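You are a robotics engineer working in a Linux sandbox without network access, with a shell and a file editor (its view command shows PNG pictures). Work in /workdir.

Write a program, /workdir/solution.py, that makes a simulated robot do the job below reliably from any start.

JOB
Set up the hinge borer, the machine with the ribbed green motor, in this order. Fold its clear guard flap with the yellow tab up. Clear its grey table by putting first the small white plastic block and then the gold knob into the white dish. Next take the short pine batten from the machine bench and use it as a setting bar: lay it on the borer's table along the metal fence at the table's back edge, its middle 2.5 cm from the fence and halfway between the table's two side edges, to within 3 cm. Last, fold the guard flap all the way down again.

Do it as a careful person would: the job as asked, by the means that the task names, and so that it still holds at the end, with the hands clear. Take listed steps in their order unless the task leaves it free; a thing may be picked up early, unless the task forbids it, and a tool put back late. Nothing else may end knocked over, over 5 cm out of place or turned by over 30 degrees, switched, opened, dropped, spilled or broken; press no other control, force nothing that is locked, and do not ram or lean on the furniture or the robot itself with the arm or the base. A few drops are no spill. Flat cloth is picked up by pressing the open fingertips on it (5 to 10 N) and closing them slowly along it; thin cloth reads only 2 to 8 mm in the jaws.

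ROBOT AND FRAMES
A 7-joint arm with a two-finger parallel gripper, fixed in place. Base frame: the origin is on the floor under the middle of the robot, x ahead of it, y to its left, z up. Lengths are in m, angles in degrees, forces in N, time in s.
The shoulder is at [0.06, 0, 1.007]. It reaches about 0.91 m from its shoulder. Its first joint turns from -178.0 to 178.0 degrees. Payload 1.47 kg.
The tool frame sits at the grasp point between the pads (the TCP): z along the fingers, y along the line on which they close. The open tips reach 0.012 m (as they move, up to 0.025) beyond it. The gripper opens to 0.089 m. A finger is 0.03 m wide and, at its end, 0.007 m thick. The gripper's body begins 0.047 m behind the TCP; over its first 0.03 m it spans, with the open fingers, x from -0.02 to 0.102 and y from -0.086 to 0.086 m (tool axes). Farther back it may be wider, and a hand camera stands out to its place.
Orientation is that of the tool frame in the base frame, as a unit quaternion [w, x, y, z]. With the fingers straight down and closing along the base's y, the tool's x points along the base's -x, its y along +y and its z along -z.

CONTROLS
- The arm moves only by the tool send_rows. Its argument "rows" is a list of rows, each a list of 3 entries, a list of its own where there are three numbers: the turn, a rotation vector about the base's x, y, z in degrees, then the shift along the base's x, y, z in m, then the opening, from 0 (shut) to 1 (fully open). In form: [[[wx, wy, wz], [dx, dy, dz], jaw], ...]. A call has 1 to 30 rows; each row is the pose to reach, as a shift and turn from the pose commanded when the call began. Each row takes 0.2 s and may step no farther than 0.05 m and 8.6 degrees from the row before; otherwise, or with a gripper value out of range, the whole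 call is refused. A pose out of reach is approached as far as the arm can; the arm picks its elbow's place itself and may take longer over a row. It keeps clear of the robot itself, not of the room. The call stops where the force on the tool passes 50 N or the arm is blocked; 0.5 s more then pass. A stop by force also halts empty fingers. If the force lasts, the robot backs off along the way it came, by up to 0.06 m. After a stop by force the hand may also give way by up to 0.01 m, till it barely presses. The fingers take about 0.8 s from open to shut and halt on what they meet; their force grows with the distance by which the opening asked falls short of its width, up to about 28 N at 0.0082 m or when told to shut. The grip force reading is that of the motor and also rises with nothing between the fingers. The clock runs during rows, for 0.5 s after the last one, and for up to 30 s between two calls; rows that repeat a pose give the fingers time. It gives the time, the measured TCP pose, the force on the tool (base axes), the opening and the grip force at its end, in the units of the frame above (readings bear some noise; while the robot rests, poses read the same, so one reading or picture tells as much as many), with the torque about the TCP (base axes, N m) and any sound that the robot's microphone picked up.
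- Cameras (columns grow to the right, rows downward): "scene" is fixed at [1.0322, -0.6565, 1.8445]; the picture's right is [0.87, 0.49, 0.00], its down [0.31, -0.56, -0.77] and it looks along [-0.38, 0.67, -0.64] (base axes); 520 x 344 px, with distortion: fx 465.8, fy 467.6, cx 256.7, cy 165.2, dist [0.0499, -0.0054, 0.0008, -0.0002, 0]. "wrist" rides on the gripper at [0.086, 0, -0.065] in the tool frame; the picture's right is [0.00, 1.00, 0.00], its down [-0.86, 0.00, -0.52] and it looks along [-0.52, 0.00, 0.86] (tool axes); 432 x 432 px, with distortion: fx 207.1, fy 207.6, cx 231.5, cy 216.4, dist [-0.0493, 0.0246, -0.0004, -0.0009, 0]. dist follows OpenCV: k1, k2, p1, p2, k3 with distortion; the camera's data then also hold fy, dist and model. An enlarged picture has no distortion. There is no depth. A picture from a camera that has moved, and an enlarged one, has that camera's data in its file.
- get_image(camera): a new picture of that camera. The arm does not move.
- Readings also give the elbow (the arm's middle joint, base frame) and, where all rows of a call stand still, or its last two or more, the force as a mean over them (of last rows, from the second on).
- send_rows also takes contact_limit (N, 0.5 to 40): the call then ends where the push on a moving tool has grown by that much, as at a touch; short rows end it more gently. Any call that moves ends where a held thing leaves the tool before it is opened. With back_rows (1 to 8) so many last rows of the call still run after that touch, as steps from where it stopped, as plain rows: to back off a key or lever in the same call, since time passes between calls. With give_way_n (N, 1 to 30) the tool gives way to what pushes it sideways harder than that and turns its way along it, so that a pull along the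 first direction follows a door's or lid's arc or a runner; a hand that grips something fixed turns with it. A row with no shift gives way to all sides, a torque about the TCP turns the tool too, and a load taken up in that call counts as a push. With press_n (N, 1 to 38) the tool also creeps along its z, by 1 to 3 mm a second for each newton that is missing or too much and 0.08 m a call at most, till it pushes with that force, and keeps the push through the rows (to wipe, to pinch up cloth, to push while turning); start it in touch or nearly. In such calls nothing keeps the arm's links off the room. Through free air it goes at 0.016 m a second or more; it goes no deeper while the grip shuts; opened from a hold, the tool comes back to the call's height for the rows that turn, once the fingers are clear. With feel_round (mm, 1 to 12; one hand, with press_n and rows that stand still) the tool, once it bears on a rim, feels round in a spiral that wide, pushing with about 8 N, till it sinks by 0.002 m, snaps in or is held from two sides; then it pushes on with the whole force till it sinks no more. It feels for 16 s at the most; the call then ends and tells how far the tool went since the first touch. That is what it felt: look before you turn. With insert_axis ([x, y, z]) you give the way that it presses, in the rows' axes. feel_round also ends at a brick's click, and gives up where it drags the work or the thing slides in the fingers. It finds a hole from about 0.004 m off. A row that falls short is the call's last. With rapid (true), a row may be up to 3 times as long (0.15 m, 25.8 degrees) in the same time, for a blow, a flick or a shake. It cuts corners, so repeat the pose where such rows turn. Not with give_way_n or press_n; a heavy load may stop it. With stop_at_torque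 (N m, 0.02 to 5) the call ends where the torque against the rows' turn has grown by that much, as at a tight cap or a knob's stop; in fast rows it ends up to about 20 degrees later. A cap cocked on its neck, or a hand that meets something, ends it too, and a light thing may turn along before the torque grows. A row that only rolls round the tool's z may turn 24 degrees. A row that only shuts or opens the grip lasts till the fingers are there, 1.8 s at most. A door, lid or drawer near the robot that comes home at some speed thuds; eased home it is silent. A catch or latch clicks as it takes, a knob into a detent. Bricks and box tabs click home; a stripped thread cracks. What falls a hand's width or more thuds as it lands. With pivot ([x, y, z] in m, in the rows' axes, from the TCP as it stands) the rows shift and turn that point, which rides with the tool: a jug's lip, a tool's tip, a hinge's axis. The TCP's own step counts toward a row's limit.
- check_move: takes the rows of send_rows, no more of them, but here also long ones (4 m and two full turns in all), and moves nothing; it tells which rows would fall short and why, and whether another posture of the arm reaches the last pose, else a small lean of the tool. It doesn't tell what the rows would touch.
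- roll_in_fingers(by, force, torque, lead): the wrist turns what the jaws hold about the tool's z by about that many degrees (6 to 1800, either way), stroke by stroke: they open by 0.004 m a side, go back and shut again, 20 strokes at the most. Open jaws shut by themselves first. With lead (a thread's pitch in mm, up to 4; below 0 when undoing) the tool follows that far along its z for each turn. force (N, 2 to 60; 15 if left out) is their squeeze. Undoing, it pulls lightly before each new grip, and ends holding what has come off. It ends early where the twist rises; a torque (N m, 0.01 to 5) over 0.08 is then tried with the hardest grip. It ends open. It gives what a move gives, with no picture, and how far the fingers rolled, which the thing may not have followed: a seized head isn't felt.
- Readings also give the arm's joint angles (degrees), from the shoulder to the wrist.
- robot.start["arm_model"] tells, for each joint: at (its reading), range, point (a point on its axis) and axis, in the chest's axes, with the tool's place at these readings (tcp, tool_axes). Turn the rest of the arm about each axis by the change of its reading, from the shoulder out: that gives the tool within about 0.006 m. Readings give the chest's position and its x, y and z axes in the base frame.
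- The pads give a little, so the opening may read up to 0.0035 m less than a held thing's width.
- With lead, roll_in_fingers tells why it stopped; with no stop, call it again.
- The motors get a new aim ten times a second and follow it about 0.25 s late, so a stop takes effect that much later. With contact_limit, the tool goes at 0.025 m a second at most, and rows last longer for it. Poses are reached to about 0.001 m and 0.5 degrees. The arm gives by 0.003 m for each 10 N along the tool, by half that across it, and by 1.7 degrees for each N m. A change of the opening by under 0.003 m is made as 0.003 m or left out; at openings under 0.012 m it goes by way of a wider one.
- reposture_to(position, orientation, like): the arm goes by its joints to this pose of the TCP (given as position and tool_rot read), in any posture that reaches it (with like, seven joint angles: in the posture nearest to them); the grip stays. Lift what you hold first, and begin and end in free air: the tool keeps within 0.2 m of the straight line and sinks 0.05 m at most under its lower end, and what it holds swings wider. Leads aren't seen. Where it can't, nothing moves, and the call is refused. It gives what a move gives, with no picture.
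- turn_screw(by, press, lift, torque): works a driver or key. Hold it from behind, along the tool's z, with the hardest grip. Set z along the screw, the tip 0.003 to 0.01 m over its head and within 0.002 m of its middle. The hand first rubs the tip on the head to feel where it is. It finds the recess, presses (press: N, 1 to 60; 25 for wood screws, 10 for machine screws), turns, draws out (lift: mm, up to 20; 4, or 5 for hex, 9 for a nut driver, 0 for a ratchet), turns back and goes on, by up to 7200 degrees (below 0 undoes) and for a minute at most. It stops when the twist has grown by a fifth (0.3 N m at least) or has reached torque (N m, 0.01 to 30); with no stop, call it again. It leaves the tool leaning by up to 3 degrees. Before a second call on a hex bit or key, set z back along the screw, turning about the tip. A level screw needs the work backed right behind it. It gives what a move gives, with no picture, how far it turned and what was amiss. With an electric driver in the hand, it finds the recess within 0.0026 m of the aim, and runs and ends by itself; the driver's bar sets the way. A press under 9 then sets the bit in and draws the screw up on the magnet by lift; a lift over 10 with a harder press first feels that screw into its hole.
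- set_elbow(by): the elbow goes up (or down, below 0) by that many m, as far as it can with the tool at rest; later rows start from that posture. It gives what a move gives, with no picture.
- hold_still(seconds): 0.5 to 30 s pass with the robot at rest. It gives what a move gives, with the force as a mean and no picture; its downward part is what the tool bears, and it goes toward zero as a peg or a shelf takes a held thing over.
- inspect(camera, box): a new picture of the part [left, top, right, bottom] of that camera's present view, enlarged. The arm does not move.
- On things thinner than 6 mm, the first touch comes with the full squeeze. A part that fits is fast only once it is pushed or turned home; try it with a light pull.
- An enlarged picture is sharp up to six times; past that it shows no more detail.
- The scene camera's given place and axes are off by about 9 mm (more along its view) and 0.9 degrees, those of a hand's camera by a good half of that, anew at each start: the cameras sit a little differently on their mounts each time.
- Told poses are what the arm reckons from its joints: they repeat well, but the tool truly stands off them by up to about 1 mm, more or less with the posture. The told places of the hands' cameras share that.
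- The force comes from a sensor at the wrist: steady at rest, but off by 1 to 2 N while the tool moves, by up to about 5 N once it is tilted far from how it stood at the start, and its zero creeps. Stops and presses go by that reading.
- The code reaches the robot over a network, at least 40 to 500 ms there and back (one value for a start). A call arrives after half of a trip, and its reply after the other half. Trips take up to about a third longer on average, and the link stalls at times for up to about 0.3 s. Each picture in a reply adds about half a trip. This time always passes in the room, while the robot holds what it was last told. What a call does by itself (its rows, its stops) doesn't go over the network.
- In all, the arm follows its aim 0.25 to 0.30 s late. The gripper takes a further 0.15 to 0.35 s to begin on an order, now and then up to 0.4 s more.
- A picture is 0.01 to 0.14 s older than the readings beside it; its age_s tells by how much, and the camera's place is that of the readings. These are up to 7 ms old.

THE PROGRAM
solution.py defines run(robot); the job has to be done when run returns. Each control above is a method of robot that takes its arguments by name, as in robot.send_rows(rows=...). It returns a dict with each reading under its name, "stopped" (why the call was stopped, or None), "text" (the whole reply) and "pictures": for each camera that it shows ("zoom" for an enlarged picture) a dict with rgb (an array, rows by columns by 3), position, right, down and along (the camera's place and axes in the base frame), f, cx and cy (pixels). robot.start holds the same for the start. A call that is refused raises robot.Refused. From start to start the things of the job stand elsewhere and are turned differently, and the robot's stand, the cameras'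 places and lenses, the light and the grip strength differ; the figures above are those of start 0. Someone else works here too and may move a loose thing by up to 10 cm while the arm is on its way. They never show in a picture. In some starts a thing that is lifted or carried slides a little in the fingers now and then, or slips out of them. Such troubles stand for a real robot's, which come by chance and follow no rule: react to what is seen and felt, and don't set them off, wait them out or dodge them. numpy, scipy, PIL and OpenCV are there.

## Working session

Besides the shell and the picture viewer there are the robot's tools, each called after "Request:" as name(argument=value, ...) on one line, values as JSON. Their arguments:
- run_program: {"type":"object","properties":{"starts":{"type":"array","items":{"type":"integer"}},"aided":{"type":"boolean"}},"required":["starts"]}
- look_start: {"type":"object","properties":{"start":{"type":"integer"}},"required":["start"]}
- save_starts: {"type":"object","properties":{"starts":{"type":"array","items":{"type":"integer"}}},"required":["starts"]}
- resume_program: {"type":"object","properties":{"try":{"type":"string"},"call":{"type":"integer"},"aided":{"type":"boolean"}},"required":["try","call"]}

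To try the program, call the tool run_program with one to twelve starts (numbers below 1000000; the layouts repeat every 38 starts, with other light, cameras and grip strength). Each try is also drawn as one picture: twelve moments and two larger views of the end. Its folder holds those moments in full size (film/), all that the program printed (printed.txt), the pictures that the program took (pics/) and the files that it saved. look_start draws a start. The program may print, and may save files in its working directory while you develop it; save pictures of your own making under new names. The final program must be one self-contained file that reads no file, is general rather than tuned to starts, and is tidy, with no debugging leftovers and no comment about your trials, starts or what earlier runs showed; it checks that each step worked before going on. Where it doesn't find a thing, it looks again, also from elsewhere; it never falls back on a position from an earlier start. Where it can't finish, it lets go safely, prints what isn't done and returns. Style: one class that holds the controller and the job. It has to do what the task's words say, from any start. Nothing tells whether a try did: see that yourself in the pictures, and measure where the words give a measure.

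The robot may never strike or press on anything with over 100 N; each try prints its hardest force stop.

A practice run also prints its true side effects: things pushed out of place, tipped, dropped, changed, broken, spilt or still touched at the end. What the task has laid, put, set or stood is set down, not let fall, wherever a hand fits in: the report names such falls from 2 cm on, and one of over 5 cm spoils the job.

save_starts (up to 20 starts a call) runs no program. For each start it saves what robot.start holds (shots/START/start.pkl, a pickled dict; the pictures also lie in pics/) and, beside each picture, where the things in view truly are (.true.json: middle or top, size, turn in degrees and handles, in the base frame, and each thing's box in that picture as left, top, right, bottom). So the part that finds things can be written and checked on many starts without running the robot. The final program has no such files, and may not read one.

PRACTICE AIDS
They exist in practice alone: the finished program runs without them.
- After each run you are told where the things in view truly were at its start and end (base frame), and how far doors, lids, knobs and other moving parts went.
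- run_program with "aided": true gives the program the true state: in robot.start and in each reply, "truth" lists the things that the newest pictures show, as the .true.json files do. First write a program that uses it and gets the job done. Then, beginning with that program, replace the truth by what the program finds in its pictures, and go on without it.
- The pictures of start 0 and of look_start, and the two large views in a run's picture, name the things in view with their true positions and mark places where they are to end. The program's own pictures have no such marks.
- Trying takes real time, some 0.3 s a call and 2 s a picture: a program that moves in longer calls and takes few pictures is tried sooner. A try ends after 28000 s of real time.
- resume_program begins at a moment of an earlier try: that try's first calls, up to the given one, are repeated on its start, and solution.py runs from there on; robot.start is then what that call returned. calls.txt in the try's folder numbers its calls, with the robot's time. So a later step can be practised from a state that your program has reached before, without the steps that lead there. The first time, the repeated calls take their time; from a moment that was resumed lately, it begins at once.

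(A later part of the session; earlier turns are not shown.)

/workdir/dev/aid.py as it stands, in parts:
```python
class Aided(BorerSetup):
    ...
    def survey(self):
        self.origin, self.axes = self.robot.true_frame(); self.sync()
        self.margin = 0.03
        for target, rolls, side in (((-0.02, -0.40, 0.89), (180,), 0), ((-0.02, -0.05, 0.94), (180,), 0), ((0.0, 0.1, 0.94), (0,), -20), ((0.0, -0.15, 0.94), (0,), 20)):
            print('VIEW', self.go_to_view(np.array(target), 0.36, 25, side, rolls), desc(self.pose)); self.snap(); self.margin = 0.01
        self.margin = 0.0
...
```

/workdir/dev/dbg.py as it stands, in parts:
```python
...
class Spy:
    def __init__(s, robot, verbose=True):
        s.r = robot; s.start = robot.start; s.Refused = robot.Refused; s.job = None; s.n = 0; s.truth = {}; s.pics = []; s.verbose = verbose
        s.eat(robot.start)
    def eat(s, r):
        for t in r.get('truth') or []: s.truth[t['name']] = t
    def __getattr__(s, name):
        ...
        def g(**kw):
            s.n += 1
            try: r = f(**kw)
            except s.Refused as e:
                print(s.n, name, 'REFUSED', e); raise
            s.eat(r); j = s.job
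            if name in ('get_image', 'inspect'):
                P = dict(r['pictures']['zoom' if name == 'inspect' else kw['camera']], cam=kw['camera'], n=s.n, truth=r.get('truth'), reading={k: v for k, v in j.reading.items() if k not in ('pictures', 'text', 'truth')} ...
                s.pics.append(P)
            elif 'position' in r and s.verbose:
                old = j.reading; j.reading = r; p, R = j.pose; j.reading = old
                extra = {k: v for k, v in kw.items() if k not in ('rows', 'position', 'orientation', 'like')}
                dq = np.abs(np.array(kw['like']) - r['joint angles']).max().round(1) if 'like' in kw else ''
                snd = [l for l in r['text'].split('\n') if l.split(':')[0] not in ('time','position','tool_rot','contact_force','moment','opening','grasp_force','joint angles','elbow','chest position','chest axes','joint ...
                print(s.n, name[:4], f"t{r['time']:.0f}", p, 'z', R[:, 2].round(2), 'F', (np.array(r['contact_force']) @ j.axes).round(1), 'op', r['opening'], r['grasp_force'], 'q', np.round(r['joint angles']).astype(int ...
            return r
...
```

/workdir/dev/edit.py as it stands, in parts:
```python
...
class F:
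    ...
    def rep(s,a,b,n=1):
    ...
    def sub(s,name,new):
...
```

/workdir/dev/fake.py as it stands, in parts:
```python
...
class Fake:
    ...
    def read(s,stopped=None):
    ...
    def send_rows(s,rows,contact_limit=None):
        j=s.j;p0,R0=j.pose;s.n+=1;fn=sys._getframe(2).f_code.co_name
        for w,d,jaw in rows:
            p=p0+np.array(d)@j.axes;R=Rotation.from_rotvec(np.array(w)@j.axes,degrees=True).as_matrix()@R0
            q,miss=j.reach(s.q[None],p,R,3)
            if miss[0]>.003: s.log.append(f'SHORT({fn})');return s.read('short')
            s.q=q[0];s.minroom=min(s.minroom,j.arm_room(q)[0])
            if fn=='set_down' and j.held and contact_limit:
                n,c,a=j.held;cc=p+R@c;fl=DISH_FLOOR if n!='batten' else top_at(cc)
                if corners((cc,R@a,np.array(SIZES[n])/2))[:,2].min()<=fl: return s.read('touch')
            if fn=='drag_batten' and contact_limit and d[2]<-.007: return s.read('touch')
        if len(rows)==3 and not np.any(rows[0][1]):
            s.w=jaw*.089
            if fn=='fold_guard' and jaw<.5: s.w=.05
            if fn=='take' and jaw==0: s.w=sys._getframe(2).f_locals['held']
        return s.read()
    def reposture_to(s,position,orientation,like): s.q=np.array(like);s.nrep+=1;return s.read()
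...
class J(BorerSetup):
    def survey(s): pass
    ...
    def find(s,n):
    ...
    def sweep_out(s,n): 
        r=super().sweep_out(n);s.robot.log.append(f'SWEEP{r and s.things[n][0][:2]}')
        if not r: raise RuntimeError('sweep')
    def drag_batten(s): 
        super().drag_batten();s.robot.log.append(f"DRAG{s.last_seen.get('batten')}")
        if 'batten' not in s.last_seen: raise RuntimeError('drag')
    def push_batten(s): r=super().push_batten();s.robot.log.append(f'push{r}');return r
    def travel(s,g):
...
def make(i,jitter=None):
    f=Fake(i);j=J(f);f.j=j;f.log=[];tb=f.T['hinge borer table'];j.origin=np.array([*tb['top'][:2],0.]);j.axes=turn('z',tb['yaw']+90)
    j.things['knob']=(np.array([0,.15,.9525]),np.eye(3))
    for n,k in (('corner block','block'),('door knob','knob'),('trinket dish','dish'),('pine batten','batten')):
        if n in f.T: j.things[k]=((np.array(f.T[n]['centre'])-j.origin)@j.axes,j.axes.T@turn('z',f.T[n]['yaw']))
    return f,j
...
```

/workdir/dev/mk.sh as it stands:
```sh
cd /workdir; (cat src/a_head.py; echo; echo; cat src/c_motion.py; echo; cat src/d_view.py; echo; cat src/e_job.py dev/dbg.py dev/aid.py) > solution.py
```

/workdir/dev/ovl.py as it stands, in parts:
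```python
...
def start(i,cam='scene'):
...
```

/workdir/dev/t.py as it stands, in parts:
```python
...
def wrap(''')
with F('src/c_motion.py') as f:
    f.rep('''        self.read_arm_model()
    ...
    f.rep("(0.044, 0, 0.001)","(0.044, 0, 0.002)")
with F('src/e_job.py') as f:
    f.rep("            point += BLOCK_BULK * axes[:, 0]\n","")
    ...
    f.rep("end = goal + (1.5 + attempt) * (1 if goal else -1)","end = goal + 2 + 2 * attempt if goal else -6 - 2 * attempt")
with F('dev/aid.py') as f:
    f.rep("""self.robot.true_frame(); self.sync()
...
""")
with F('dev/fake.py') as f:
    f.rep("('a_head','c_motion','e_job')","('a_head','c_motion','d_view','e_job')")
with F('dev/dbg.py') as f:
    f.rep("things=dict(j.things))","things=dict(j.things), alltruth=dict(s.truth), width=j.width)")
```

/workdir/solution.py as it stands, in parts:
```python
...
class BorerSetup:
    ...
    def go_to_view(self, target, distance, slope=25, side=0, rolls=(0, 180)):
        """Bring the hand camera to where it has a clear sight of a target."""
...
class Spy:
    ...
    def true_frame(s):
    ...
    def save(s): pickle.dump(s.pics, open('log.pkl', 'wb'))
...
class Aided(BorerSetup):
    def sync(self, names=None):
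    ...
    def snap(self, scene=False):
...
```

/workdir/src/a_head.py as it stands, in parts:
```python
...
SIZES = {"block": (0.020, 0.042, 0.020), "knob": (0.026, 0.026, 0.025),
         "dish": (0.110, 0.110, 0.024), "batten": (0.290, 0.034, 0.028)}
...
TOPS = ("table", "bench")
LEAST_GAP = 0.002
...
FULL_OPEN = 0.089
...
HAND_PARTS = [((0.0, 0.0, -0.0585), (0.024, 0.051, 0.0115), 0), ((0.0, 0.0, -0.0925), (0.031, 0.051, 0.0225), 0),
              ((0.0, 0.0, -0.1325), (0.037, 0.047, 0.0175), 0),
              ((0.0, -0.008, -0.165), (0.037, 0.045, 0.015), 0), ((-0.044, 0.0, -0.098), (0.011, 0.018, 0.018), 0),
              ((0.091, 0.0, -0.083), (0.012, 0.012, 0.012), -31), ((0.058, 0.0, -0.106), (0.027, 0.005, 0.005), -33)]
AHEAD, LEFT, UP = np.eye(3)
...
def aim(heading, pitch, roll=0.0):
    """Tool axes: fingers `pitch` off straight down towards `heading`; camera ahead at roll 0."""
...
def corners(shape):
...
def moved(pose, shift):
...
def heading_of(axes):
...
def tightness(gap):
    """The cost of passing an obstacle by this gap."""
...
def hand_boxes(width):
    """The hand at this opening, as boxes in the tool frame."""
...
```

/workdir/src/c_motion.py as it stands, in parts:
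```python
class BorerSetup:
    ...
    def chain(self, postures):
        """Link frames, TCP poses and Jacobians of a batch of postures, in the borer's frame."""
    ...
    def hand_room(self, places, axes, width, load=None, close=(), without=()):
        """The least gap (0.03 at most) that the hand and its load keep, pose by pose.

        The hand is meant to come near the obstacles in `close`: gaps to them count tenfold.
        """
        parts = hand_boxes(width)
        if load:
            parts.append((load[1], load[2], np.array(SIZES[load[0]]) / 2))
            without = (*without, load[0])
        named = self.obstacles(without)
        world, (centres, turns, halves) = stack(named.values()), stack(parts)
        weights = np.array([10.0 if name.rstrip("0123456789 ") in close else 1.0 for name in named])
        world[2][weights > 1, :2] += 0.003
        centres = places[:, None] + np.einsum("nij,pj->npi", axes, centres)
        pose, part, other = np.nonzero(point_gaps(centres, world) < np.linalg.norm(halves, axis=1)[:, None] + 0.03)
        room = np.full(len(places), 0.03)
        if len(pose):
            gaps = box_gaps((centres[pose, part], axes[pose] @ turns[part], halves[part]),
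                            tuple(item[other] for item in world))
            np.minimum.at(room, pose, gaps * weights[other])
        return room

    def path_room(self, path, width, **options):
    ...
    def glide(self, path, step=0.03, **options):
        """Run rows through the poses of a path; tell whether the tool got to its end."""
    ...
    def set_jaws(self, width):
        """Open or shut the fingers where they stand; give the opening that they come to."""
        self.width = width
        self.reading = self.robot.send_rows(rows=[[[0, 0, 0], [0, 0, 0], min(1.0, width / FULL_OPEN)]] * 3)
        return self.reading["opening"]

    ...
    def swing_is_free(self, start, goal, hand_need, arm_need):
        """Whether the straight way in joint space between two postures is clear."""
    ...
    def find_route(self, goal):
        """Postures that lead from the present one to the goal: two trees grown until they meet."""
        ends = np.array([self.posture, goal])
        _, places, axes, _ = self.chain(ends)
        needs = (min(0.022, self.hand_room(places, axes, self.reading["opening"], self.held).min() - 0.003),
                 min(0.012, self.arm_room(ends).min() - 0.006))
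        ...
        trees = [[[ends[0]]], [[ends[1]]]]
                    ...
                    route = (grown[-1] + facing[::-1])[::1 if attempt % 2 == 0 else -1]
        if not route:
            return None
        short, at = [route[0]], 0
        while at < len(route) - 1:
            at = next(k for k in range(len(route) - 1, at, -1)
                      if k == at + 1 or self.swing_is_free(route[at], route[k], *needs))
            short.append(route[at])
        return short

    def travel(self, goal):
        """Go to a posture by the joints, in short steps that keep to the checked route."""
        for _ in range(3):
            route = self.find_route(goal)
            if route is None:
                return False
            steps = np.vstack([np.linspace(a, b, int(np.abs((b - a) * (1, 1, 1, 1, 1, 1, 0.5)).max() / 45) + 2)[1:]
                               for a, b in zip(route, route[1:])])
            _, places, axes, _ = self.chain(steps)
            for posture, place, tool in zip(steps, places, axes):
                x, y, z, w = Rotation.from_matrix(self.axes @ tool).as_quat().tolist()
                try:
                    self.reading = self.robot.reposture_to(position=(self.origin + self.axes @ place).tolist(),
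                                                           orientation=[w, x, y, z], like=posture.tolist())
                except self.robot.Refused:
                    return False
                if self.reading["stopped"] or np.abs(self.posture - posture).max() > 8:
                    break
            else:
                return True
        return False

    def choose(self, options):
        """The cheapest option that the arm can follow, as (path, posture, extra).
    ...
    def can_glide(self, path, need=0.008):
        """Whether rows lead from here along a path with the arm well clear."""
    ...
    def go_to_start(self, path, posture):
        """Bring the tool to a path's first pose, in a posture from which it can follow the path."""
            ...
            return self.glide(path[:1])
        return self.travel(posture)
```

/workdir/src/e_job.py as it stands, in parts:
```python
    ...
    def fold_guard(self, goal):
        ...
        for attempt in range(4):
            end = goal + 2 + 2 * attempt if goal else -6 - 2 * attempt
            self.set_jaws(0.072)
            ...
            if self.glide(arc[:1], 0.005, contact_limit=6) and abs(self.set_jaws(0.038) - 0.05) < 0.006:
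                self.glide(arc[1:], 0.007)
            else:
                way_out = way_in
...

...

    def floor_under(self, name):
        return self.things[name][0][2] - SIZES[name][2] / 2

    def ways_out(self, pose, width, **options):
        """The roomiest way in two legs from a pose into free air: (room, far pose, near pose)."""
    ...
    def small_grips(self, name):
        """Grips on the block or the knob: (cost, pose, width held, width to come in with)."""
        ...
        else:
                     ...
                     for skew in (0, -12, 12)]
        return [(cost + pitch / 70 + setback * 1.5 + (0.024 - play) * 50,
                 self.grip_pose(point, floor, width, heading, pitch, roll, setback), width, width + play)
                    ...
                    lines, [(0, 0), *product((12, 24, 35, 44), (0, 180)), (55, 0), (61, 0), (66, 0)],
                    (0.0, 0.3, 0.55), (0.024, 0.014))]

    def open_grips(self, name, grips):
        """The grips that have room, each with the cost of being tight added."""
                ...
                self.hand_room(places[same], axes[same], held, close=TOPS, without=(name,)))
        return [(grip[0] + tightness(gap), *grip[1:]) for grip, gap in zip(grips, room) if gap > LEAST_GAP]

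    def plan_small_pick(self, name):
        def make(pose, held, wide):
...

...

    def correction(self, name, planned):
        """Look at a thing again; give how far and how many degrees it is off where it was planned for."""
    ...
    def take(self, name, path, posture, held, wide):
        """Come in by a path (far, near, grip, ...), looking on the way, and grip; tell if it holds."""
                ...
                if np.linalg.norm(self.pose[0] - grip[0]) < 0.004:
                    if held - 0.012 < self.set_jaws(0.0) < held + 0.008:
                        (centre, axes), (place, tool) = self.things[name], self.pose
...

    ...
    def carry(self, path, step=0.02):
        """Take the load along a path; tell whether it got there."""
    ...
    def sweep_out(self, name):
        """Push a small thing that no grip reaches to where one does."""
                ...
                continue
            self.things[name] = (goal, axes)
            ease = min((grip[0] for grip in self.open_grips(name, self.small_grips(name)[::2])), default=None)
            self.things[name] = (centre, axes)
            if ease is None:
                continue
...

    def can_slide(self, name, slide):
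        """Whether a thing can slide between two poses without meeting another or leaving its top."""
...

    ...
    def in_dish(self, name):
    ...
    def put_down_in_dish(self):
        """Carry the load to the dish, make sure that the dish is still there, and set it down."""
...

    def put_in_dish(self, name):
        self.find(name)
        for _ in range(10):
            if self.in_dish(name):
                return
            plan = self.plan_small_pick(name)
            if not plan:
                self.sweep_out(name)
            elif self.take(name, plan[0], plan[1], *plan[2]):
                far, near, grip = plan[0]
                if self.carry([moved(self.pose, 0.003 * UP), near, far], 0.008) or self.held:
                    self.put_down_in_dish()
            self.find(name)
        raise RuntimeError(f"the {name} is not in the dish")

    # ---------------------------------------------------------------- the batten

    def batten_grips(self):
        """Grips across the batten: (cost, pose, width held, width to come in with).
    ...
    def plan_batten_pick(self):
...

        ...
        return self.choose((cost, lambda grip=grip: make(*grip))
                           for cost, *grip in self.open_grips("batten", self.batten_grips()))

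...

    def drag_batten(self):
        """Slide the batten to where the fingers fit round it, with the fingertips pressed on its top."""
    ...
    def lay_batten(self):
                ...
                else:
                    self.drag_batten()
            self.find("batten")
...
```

View /workdir/dev/t.png

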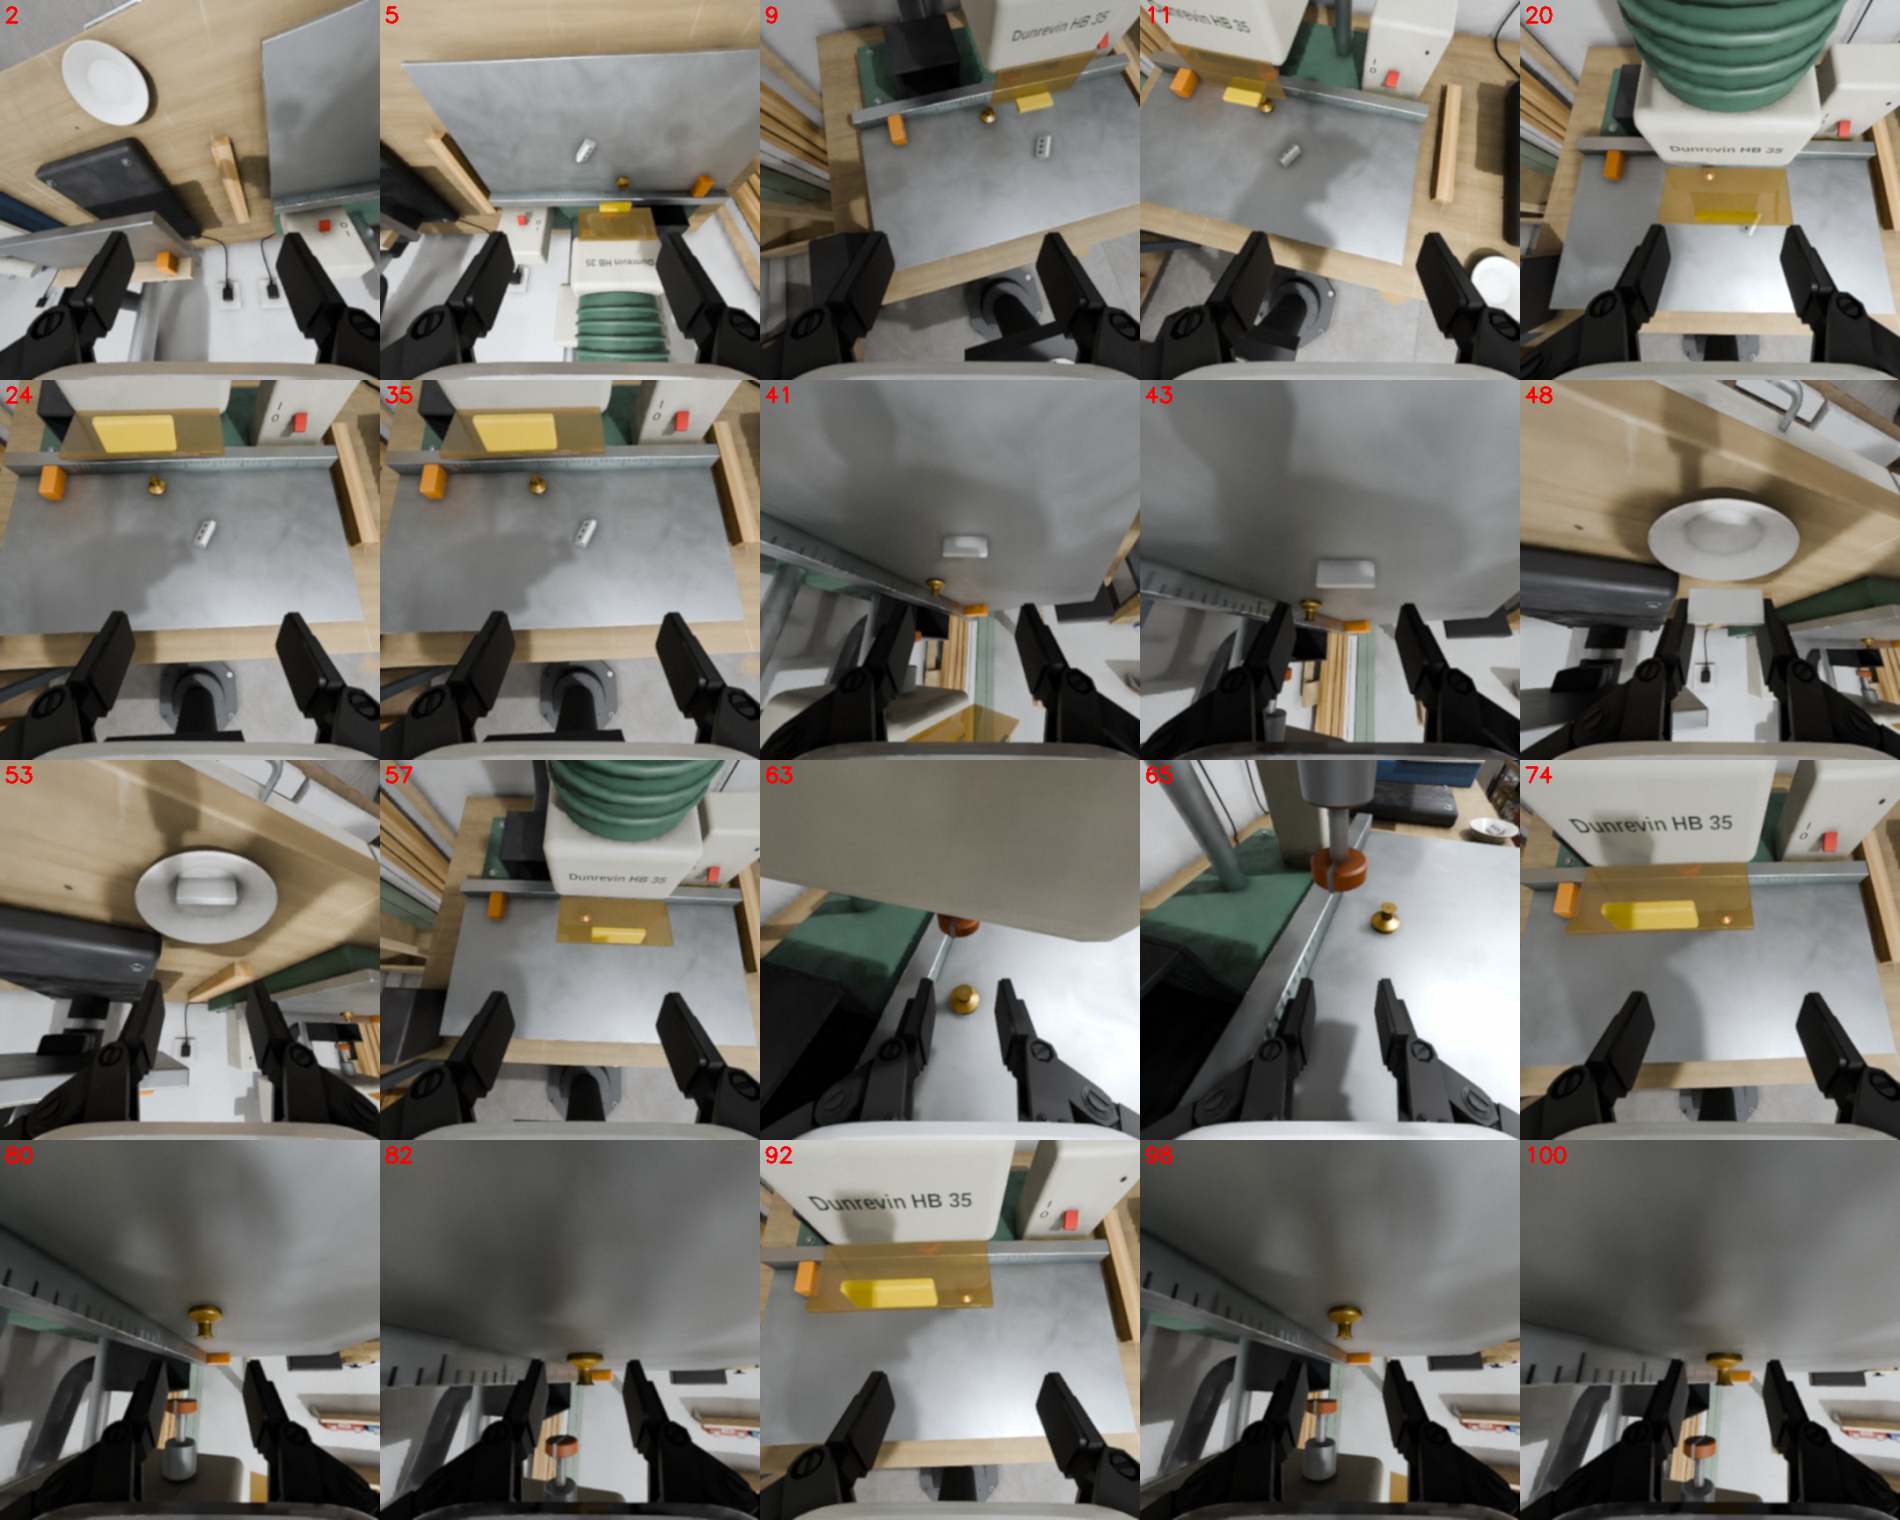

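```bash
cd /workdir; for s in 5 29 4; do echo "== $s"; grep -v '^ *$' runs/011_start$s/printed.txt | grep -E -B7 '^GUARD' | cut -c1-190 | sed -e 's/ q \[.*\]  / /' | grep -v repo; done; grep -A14 'TAKE knob h-45' runs/011_start13/printed.txt | cut -c1-130 | head -14;  grep -A12 'TAKE knob h45' runs/011_start29/printed.txt | cut -c1-130
```

```text
== 5
12 send t20 [-0.1657 -0.1831  1.159 ] z [ 0.68  0.13 -0.72] F [-0.1 -0.2  0. ] op 0.072 0.0   
13 send t24 [-0.0527  0.0006  1.0636] z [ 0.99  0.   -0.14] F [ 0.3 -0.9  0.1] op 0.072 0.2   
14 send t26 [-0.0183 -0.0001  1.0583] z [ 0.99  0.   -0.14] F [ 0.  -0.4 -0.2] op 0.072 0.1 {'contact_limit': 6}  
15 send t28 [-0.0182  0.      1.0583] z [ 0.99  0.   -0.14] F [ 0.3 -2.1  0. ] op 0.0499 27.6   
16 send t32 [-0.0524  0.0002  1.1398] z [ 0.68  0.   -0.73] F [-17.9   1.2  -3.7] op 0.0499 27.5   
17 send t35 [-0.0522  0.0002  1.14  ] z [ 0.68  0.   -0.73] F [0.4 0.1 0.2] op 0.0715 0.0   
18 send t36 [-0.0707  0.0002  1.1692] z [ 0.7   0.   -0.71] F [ 0.6 -0.1  0.1] op 0.0715 0.1   
GUARD 99.6
--
105 send t204 [-0.1002  0.006   1.1875] z [ 0.69 -0.03 -0.72] F [ 0.4 -0.4  0. ] op 0.0715 0.1   
106 send t206 [-0.0721  0.0001  1.1683] z [ 0.71 -0.   -0.71] F [ 0.8 -0.2 -0.5] op 0.0715 0.2   
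107 send t209 [-0.0469 -0.0001  1.143 ] z [ 0.71  0.   -0.71] F [ 0.7 -0.4  0.1] op 0.0715 0.0 {'contact_limit': 6}  
108 send t211 [-0.0471  0.0001  1.1428] z [ 0.71  0.01 -0.71] F [0.3 0.2 0. ] op 0.0499 27.2   
109 send t215 [-0.0176  0.0002  1.066 ] z [ 0.99 -0.   -0.17] F [-15.9   5.2  10.7] op 0.0499 27.1   
110 send t218 [-0.0178  0.0002  1.0659] z [ 0.99  0.   -0.16] F [ 0.7 -0.2  0.4] op 0.0715 0.1   
111 send t219 [-0.0456 -0.0001  1.0656] z [ 0.98  0.   -0.2 ] F [ 0.5 -0.5 -0.4] op 0.0715 0.2   
GUARD 3.8
114 send t221 [-0.0456 -0.0001  1.0656] z [ 0.98 -0.   -0.2 ] F [ 0.8 -0.5 -0.6] op 0.0715 0.0   
115 send t222 [-0.0551  0.      1.0681] z [ 0.97  0.   -0.23] F [ 0.6 -0.3 -0.4] op 0.0715 0.1   
116 send t224 [-0.0211  0.      1.0618] z [ 0.97  0.   -0.23] F [ 0.6 -0.5 -0.2] op 0.0715 0.0 {'contact_limit': 6}  
117 send t226 [-0.0209  0.0001  1.0617] z [ 0.97  0.   -0.23] F [ 0.3 -0.1 -0.1] op 0.0499 26.7   
118 send t228 [-0.0175  0.0004  1.0603] z [ 0.98  0.   -0.2 ] F [-21.    5.9   6.8] op 0.0499 26.8   ['heard: thud']
119 send t230 [-0.0174  0.0004  1.0603] z [ 0.98  0.   -0.2 ] F [ 0.7 -0.3  0. ] op 0.0715 0.1   
120 send t232 [-0.0438 -0.0003  1.0647] z [ 0.98  0.   -0.2 ] F [ 0.6 -0.3  0. ] op 0.0715 0.1   
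GUARD 0.0
== 29
18 send t27 [-0.0168 -0.0005  1.0602] z [ 0.96 -0.   -0.27] F [-0.3 -0.1  0.3] op 0.0719 0.0 {'contact_limit': 6}  
19 send t29 [-0.0171  0.0002  1.0604] z [ 0.96 -0.   -0.27] F [-0.7  2.6  0.5] op 0.0499 27.6   
20 send t33 [-0.0515  0.0004  1.1404] z [ 0.68  0.   -0.73] F [-17.    2.1  -4.9] op 0.0499 27.9   
21 send t36 [-0.0513  0.0004  1.141 ] z [ 0.68  0.   -0.73] F [-0.7 -0.1  0.3] op 0.0715 0.2   
22 send t37 [-0.0708 -0.0003  1.1703] z [ 0.7   0.   -0.71] F [-0.4 -0.2  0.2] op 0.0715 0.0   
GUARD 99.5
--
165 send t289 [-0.0474 -0.0003  1.1426] z [ 0.71 -0.01 -0.71] F [0.  0.6 0.4] op 0.0715 0.1 {'contact_limit': 6}  
166 send t291 [-0.0474  0.0006  1.1423] z [ 0.71 -0.   -0.71] F [-1.2  2.6  0.1] op 0.0499 28.2   
167 send t295 [-0.0196  0.0002  1.0674] z [ 0.97  0.   -0.23] F [-25.6   7.3   9.9] op 0.0499 27.8   
168 send t297 [-0.0123 -0.0033  1.0605] z [ 0.96 -0.   -0.27] F [-4.8 -0.8  1.5] op 0.0724 1.2   ['heard: thud']
169 send t299 [-0.0444 -0.001   1.0688] z [ 0.96  0.   -0.27] F [-0.3  0.4  0. ] op 0.0715 0.1   
GUARD -0.0
== 4
18 send t34 [-0.1608 -0.2014  1.1601] z [ 0.66  0.22 -0.72] F [ 0.4 -0.2 -0.3] op 0.072 0.1   
19 send t38 [-0.0522  0.0006  1.0637] z [ 0.99 -0.   -0.14] F [ 0.4 -0.8 -0.1] op 0.072 0.1   
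20 send t40 [-0.0184 -0.      1.0578] z [ 0.99  0.   -0.14] F [ 0.5 -0.5 -0.1] op 0.072 0.1 {'contact_limit': 6}  
21 send t42 [-0.0182 -0.0011  1.0584] z [ 0.99 -0.   -0.14] F [-1.1 -3.7  0.1] op 0.05 20.7   
22 send t47 [-0.0496 -0.0006  1.1419] z [ 0.7  -0.   -0.72] F [-8.8 -7.1 -2.2] op 0.05 20.7   
23 send t50 [-0.0497 -0.0006  1.1419] z [ 0.7  -0.   -0.72] F [ 0.4 -0.4 -0.2] op 0.0715 0.1   
24 send t51 [-0.0714 -0.0001  1.1697] z [ 0.71  0.   -0.71] F [ 0.4 -0.4 -0.2] op 0.0715 0.0   
GUARD 99.8
--
131 send t279 [-0.0473 -0.0002  1.1438] z [ 0.71 -0.   -0.71] F [ 0.1 -0.6 -0.4] op 0.072 0.1 {'contact_limit': 6}  
132 send t281 [-0.0478 -0.0011  1.1436] z [ 0.7  -0.01 -0.71] F [-0.3 -2.3 -0.5] op 0.05 21.4   
133 send t286 [-0.0165 -0.0016  1.0622] z [ 0.99 -0.   -0.13] F [-15.6  -8.5   9.8] op 0.05 20.7   ['heard: thud']
134 send t288 [-0.0165 -0.0016  1.0622] z [ 0.99 -0.   -0.13] F [ 0.4 -1.1 -0.3] op 0.0715 0.0   
135 send t290 [-0.047   0.0011  1.0619] z [ 0.99  0.   -0.14] F [ 0.4 -0.9 -0.5] op 0.0715 0.0   
GUARD 0.0
TAKE knob h-45/p0/r-0 (0.026, 0.05)
62 send t102 [-0.209   0.1157  1.1176] z [ 0.66  0.21 -0.72] F [0.3 0.  0.2] op 0.05 0.2 q [0, -17, -3, 127, -34, 34, 48]    
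63 send t105 [-0.141   0.1581  1.0024] z [-0. -0. -1.] F [-0.   0.3 -0.1] op 0.05 0.1 q [-5, 27, -4, 75, 2, 78, 81]    
65 send t107 [-0.0713  0.1575  1.003 ] z [-0. -0. -1.] F [ 0.1 -0.1  0.2] op 0.05 0.0 q [-10, 45, -4, 46, 3, 90, 77]    
67 send t110 [-0.0722  0.158   0.9667] z [ 0.01  0.   -1.  ] F [0.2 0.2 0.2] op 0.05 0.1 q [-9, 42, -4, 57, 3, 81, 77]  {'contact_
68 send t112 [-0.0722  0.158   0.9667] z [ 0.01  0.   -1.  ] F [0.4 0.1 0.2] op 0.034 21.9 q [-9, 42, -4, 57, 3, 81, 77]    
69 send t114 [-0.0722  0.158   0.9667] z [ 0.01  0.   -1.  ] F [0.5 0.1 0.3] op 0.05 0.0 q [-9, 42, -4, 57, 3, 81, 77]    
70 send t115 [-0.0709  0.1568  1.003 ] z [-0. -0. -1.] F [ 0.  -0.1 -0.3] op 0.05 0.2 q [-10, 45, -4, 45, 3, 90, 77]    
71 send t118 [-0.1416  0.1583  1.0016] z [-0. -0. -1.] F [0.5 0.1 0.1] op 0.05 0.1 q [-5, 27, -4, 75, 2, 78, 81]    
TOOK False
72 send t119 [-0.1416  0.1583  1.0017] z [-0. -0. -1.] F [0.6 0.1 0.2] op 0.0888 0.1 q [-5, 27, -4, 75, 2, 78, 81]    
73 send t122 [-0.2094  0.1167  1.1175] z [ 0.66  0.2  -0.72] F [-0.1 -0.2 -0.3] op 0.0888 0.1 q [1, -17, -4, 127, -34, 34, 48]    
FIND knob [-0.0714  0.1577  0.952 ] -112 tilt 0
TAKE knob h-45/p0/r-0 (0.026, 0.05)
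TAKE knob h45/p0/r0 (0.026, 0.05)
55 send t84 [-0.1247 -0.324   1.3381] z [ 0.73 -0.45 -0.52] F [-0.4  0.1  0.4] op 0.0499 0.0 q [-29, -20, -15, 105, 11, 38, 65]   
56 repo t86 [-0.1651 -0.2911  1.3508] z [ 0.63 -0.43 -0.65] F [-0.7  0.3  0.1] op 0.0499 0.1 q [-51, -23, 1, 99, 16, 56, 31] 1.9  
57 repo t87 [-0.1808 -0.2471  1.3357] z [ 0.5  -0.36 -0.79] F [-0.3  0.  -0.2] op 0.0499 0.0 q [-74, -25, 18, 93, 20, 74, -4] 4.1 
58 repo t89 [-0.3026 -0.3189  1.3748] z [ 0.53 -0.53 -0.66] F [-0.4  0.   0.1] op 0.0499 0.1 q [-96, -30, 14, 96, 35, 72, -1] 4.9 
59 repo t90 [-0.4379 -0.3405  1.4231] z [ 0.44 -0.77 -0.47] F [-0.5  0.   0. ] op 0.0499 0.1 q [-125, -37, 12, 100, 54, 73, -2] 1.
60 repo t93 [-0.0689  0.0656  1.474 ] z [ 0.75 -0.59 -0.29] F [-0.6  0.4  0.3] op 0.0499 0.0 q [-74, -49, 41, 90, 16, 55, 14] 28.8
61 repo t95 [-0.0101  0.1619  1.3168] z [ 0.59 -0.5  -0.63] F [-0.9  0.1  0.1] op 0.0499 0.1 q [-86, -56, 55, 83, 32, 77, -10] 3.1
62 repo t96 [0.0177 0.2268 1.1138] z [ 0.21 -0.35 -0.91] F [-0.2  0.1 -0.3] op 0.0499 0.1 q [-101, -65, 68, 77, 50, 100, -36] 3.0 
63 repo t98 [0.0545 0.1517 1.0427] z [ 0.  0. -1.] F [-0.1 -0.3 -0.2] op 0.0499 0.1 q [-120, -58, 82, 76, 60, 104, -67] 2.6   
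65 send t100 [0.0544 0.1516 1.0027] z [ 0. -0. -1.] F [-0.1 -0.4 -0.1] op 0.0499 0.1 q [-117, -61, 83, 82, 61, 99, -68]    
67 send t102 [0.0555 0.1519 0.9669] z [-0.    0.01 -1.  ] F [-0.6 -0.4  0. ] op 0.0499 0.0 q [-116, -64, 85, 86, 64, 97, -70]  {'c
68 send t104 [0.0555 0.1519 0.9671] z [-0.    0.01 -1.  ] F [-0.3  0.   0. ] op 0.0361 28.3 q [-116, -64, 85, 86, 64, 97, -70]    
```

```bash
cd /workdir; cat > dev/e6.py <<'EOF'
from edit import F
with F('src/c_motion.py') as f:
    f.rep('''        if not route:
            return None
        short, at = [route[0]], 0
        while at < len(route) - 1:
            at = next(k for k in range(len(route) - 1, at, -1)
                      if k == at + 1 or self.swing_is_free(route[at], route[k], *needs))
            short.append(route[at])
        return short
''','''        return route and self.straighten(self.straighten(route, needs)[::-1], needs)[::-1]

    def straighten(self, route, needs):
        """Cut the corners of a route of postures."""
        fine = np.vstack([route[:1], *(np.linspace(a, b, 5)[1:] for a, b in zip(route, route[1:]))])
        short, at = [fine[0]], 0
        while at < len(fine) - 1:
            at = next(k for k in range(len(fine) - 1, at, -1)
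                      if k == at + 1 or self.swing_is_free(fine[at], fine[k], *needs))
            short.append(fine[at])
        return short
''')
    f.sub('travel','''
    def travel(self, goal):
        """Go to a posture by the joints, in short steps that keep to the checked route."""
        for _ in range(4):
            route = self.find_route(goal)
            if route is None:
                return False
            steps = np.vstack([np.linspace(a, b, int(np.abs((b - a) * (1, 1, 1, 1, 1, 1, 0.5)).max() / 35) + 2)[1:]
                               for a, b in zip(route, route[1:])])
            _, places, axes, _ = self.chain(steps)
            for left, posture, place, tool in zip(range(len(steps))[::-1], steps, places, axes):
                x, y, z, w = Rotation.from_matrix(self.axes @ tool).as_quat().tolist()
                try:
                    self.reading = self.robot.reposture_to(position=(self.origin + self.axes @ place).tolist(),
                                                           orientation=[w, x, y, z], like=posture.tolist())
                except self.robot.Refused:
                    return False
                if self.reading["stopped"] or (left and np.abs(self.posture - posture).max() > 8):
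                    break
            else:
                return True
        return False
''')
    f.rep('''        return self.travel(posture)
''','''        return self.travel(posture) and self.can_glide(path, 0.0)
''')
    f.rep('''        self.width = width
        self.reading = self.robot.send_rows(rows=[[[0, 0, 0], [0, 0, 0], min(1.0, width / FULL_OPEN)]] * 3)
''','''        if width != self.width:
            self.width = width
            self.reading = self.robot.send_rows(rows=[[[0, 0, 0], [0, 0, 0], min(1.0, width / FULL_OPEN)]] * 3)
''')
with F('src/e_job.py') as f:
    f.rep('end = goal + 2 + 2 * attempt if goal else -6 - 2 * attempt','end = goal + 3 + 2 * attempt if goal else -7 - 2 * attempt')
    f.rep('''                self.glide(arc[1:], 0.007)
''','''                if self.glide(arc[1:-3], 0.007):
                    self.glide(arc[1:][-3:], 0.0012)
''')
    f.rep('(0.0, 0.3, 0.55), (0.024, 0.014))]','(0.0, 0.3, 0.55), (0.024, 0.018, 0.014))]')
    f.rep('(0.024 - play) * 50','(0.024 - play) * (100 if name == "knob" else 50)')
    f.rep('< held + 0.008:','< held + 0.013:')
    f.rep('''    def plan_small_pick(''','''    def ease_at(self, name, centre):
        """The cost of the easiest grip if the thing stood at another place; None if none has room there."""
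        kept = self.things[name]
        self.things[name] = (centre, kept[1])
        grips = self.batten_grips() if name == "batten" else self.small_grips(name)
        ease = min((grip[0] for grip in self.open_grips(name, grips[::2 if name == "batten" else 3])), default=None)
        self.things[name] = kept
        return ease

    def plan_small_pick(''')
    f.rep('''            self.things[name] = (goal, axes)
            ease = min((grip[0] for grip in self.open_grips(name, self.small_grips(name)[::2])), default=None)
            self.things[name] = (centre, axes)
''','''            ease = self.ease_at(name, goal)
''')
    f.sub('drag_batten','')
    f.rep('''    def can_slide(''','''    def drag(self, name):
        """Slide a thing to where the fingers fit round it, with the fingertips pressed on its top."""
        centre, axes = self.things[name]
        shifts = [np.array([x, y, 0.0]) for x, y in product((0.0, -0.04, -0.08, -0.12, 0.04), np.arange(-0.08, 0.081, 0.01))]
        moves = []
        for shift in sorted(shifts, key=np.linalg.norm):
            effort = np.linalg.norm(shift) * 6
            if len(moves) >= 5 and effort + 0.3 > moves[0][0]:
                break
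            slide = [(centre + 0.002 * UP + share * shift, axes) for share in (0.2, 1.1)]
            ease = self.ease_at(name, centre + shift) if effort > 0.1 and self.can_slide(name, slide) else None
            if ease is not None:
                moves = sorted([*moves, (ease + effort, shift)], key=lambda move: move[0])[:5]

        def make(shift, tool, spot):
            tips = np.vstack([corners(shape) for shape in hand_boxes(0.0)[len(HAND_PARTS):]]) @ tool.T
            lowest = tips[tips[:, 2] < tips[:, 2].min() + 0.001].mean(0)
            press = (centre + spot + self.half_height(name) * UP - lowest, tool)
            path = [moved(press, 0.05 * UP), press, moved(press, shift), moved(press, shift + 0.05 * UP)]
            room = self.path_room(path, 0.0, close=TOPS, without=(name,))
            return (tightness(room), path, None) if room > LEAST_GAP else None

        if name == "batten":
            across = axes[:, 1] * np.sign(axes[1, 1])
            tools = [(pitch / 50 + abs(along) * 30 + abs(aside) * 40, aim(heading_of(axes) + side, pitch, roll),
                      along * axes[:, 0] + aside * across)
                     for side, pitch, roll, along, aside in product(
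                         (0, 180), (0, 15, 28, 40), (90, -90), (0.0, -0.02, 0.02), (0.0, -0.006, -0.011, 0.006))]
        else:
            tools = [(pitch / 40 + abs(heading) / 200 - back * 60, aim(heading, pitch, roll), back * AHEAD)
                     for heading, pitch, roll, back in product(
                         range(-90, 91, 30), (0, 15, 28, 40, 52), (0, 90, -90, 180), (0.0, -0.004))]
        self.set_jaws(0.0)
        plan = self.choose((cost + more, lambda way=(shift, tool, spot): make(*way))
                           for cost, shift in moves for more, tool, spot in tools)
        if not plan or not self.go_to_start(*plan[:2]):
            return
        off = self.correction(name, (centre, axes))
        if off is None or np.linalg.norm(off[0]) > 0.006:
            return
        _, press, end, _ = (moved(pose, off[0]) for pose in plan[0])
        self.glide([moved(press, 0.008 * UP)], 0.012)
        if not self.glide([moved(press, -0.006 * UP)], 0.002, contact_limit=3):
            down = moved(self.pose, -0.003 * UP)
            self.glide([down, down, moved(down, end[0] - press[0])], 0.004)
            self.last_seen[name] = centre + end[0] - press[0]
        self.glide([moved(self.pose, 0.05 * UP)], 0.012)

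    def can_slide(''')
    f.rep('self.drag_batten()','self.drag("batten")')
    f.rep('''    def floor_under(self, name):
        return self.things[name][0][2] - SIZES[name][2] / 2
''','''    def half_height(self, name):
        return np.abs(self.things[name][1][2]) @ SIZES[name] / 2

    def floor_under(self, name):
        return self.things[name][0][2] - self.half_height(name)
''')
    f.sub('put_in_dish','''
    def put_in_dish(self, name):
        self.find(name)
        for _ in range(12):
            if self.in_dish(name):
                break
            plan = self.plan_small_pick(name)
            if not plan:
                if not self.sweep_out(name):
                    self.drag(name)
            elif self.take(name, plan[0], plan[1], *plan[2]):
                far, near, grip = plan[0]
                if self.carry([moved(self.pose, 0.003 * UP), near, far], 0.008) or self.held:
                    self.put_down_in_dish()
            self.find(name)
        if not self.in_dish(name):
            raise RuntimeError(f"the {name} is not in the dish")
''')
with F('dev/fake.py') as f:
    f.rep("fn=='drag_batten'","fn=='drag'")
    f.rep("        if not r: raise RuntimeError('sweep')\n","        return r\n")
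    f.rep('''    def drag_batten(s): 
        super().drag_batten();s.robot.log.append(f"DRAG{s.last_seen.get('batten')}")
        if 'batten' not in s.last_seen: raise RuntimeError('drag')
''','''    def drag(s,n): 
        super().drag(n);s.robot.log.append(f"DRAG{s.last_seen.get(n)}")
        if n not in s.last_seen: raise RuntimeError('drag')
        s.things[n]=(s.last_seen[n],s.things[n][1])
''')
    f.rep("np.array([0,.15,.9525])","np.array([0.08,.1775,.9525])")
with F('dev/dbg.py') as f:
    f.rep("print(s.n, name[:4],","s.out(s.n, name[:4],")
    f.rep("    def eat(s, r):","    def out(s, *a): print(*a, file=s.f, flush=True)\n    def eat(s, r):")
    f.rep("        s.eat(robot.start)","        s.eat(robot.start); s.f = open('moves.txt', 'w')")
with F('dev/aid.py') as f:
    f.rep("print('VIEW', self","self.robot.out('VIEW', self")
EOF
cd dev; python3 - <<'EOF'
import os,sys
sys.path.insert(0,'.');os.chdir('..');sys.path.insert(0,'dev')
exec(open('dev/e6.py').read())
EOF
cd ..; export OMP_NUM_THREADS=1 OPENBLAS_NUM_THREADS=1; time python3 dev/fake.py 9 13 6 22 29 10
```

```text
9 ok 20s rep26 room4 block[h9/p0/r0 w42/66 gap18] >h-140/p0/r-0 SWEEPFalse DRAG[0.04  0.177 0.952] knob[h60/p12/r-0 w26/50 gap17] >h41/p12/r-0 DRAG[ 0.054 -0.349  0.894] batten[h0/p0/r0 w34/62 gap19 off0] >h-90/p0/r-0 pushTrue
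13 ok 102s rep12 room21 block[h-12/p0/r0 w42/66 gap22] >h-63/p0/r-0 knob[h30/p12/r0 w26/50 gap19] >h110/p12/r0 DRAG[-0.208 -0.302  0.894] DRAG[-0.208 -0.322  0.894] batten[h-0/p0/r0 w34/62 gap21 off20] >h-90/p0/r-0 pushTrue
6 ok 56s rep20 room23 block[h107/p12/r180 w42/66 gap22] >h38/p12/r180 knob[h-45/p35/r180 w26/50 gap19] >h-135/p35/r-180 batten[h-12/p41/r-15 w34/62 gap17 off25] >h78/p41/r-15 pushTrue
22 ok 12s rep23 room17 block[h62/p35/r180 w42/66 gap15] >h20/p35/r180 knob[h-75/p66/r-0 w26/40 gap2] >h-116/p40/r23 batten[h-0/p28/r180 w34/62 gap14 off6] >h90/p28/r180 pushTrue
29 ok 31s rep37 room6 block[h-130/p0/r-0 w42/66 gap22] >h-62/p15/r108 knob[h45/p0/r0 w26/50 gap11] jointcarry >h-62/p15/r105 batten[h-0/p52/r0 w34/62 gap13 off87] >h-90/p52/r0 pushTrue
10 ok 28s rep30 room12 block[h-31/p12/r0 w42/66 gap22] >h-75/p12/r0 SWEEP[0.082 0.124] knob[h0/p66/r0 w26/50 gap9] jointcarry >h-47/p66/r-0 batten[h52/p25/r55 w34/48 gap4 off2] >h-38/p25/r55 pushTrue
real	2m11.300s
user	4m4.202s
sys	0m2.102s
```

```bash
cd /workdir; cat > dev/e7.py <<'EOF'
from edit import F
with F('src/e_job.py') as f:
    f.rep('def open_grips(self, name, grips):','def open_grips(self, name, grips, need=0.004):')
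    f.rep('zip(grips, room) if gap > LEAST_GAP]','zip(grips, room) if gap > need]')
    f.sub('plan_small_pick','''
    def plan_small_pick(self, name, need):
        def make(pose, held, wide):
            room, far, near = self.ways_out(pose, wide, close=(*TOPS, name))
            return (tightness(room), [far, near, pose], (held, wide)) if room > need else None

        return self.choose((cost, lambda grip=grip: make(*grip))
                           for cost, *grip in self.open_grips(name, self.small_grips(name), need))
''')
    f.rep('self.open_grips("batten", self.batten_grips()))','self.open_grips("batten", self.batten_grips(), 0.003))')
    f.rep('''            plan = self.plan_small_pick(name)
            if not plan:
                if not self.sweep_out(name):
                    self.drag(name)
            elif self.take(name, plan[0], plan[1], *plan[2]):
''','''            plan = self.plan_small_pick(name, 0.004)
            if not plan and not self.sweep_out(name) and not self.drag(name):
                plan = self.plan_small_pick(name, 0.001)
            if plan and self.take(name, plan[0], plan[1], *plan[2]):
''')
    f.rep('''        if not plan or not self.go_to_start(*plan[:2]):
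            return
        off = self.correction(name, (centre, axes))
        if off is None or np.linalg.norm(off[0]) > 0.006:
            return
''','''        if not plan or not self.go_to_start(*plan[:2]):
            return False
        off = self.correction(name, (centre, axes))
        if off is None or np.linalg.norm(off[0]) > 0.006:
            return True
''')
    f.rep('''        self.glide([moved(self.pose, 0.05 * UP)], 0.012)

    def can_slide''','''        self.glide([moved(self.pose, 0.05 * UP)], 0.012)
        return True

    def can_slide''')
with F('dev/fake.py') as f:
    f.rep("s.things[n]=(s.last_seen[n],s.things[n][1])\n","s.things[n]=(s.last_seen[n],s.things[n][1]);return True\n")
EOF
PYTHONPATH=dev python3 dev/e7.py; bash dev/mk.sh; cat >> solution.py <<'EOF'
def run(robot):
    s = Spy(robot); j = Aided(s); s.job = j
    j.origin, j.axes = s.true_frame()
    for c in ('scene','wrist'):
        s.pics.append(dict(robot.start['pictures'][c], cam=c, n=0, truth=robot.start['truth'], reading={k: v for k, v in j.reading.items() if k not in ('pictures', 'text', 'truth')}, guard=0., held=None, o=j.origin, Rm=j.axes, mount=j.mount.copy(), things={}, alltruth=dict(s.truth), width=j.width))
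    j.survey(); j.sync()
    for name in ('batten','dish','knob','block'):
        if name in j.things: j.go_to_view(j.things[name][0], 0.3); j.snap()
    s.save()
EOF
```

```text
(no output)
```

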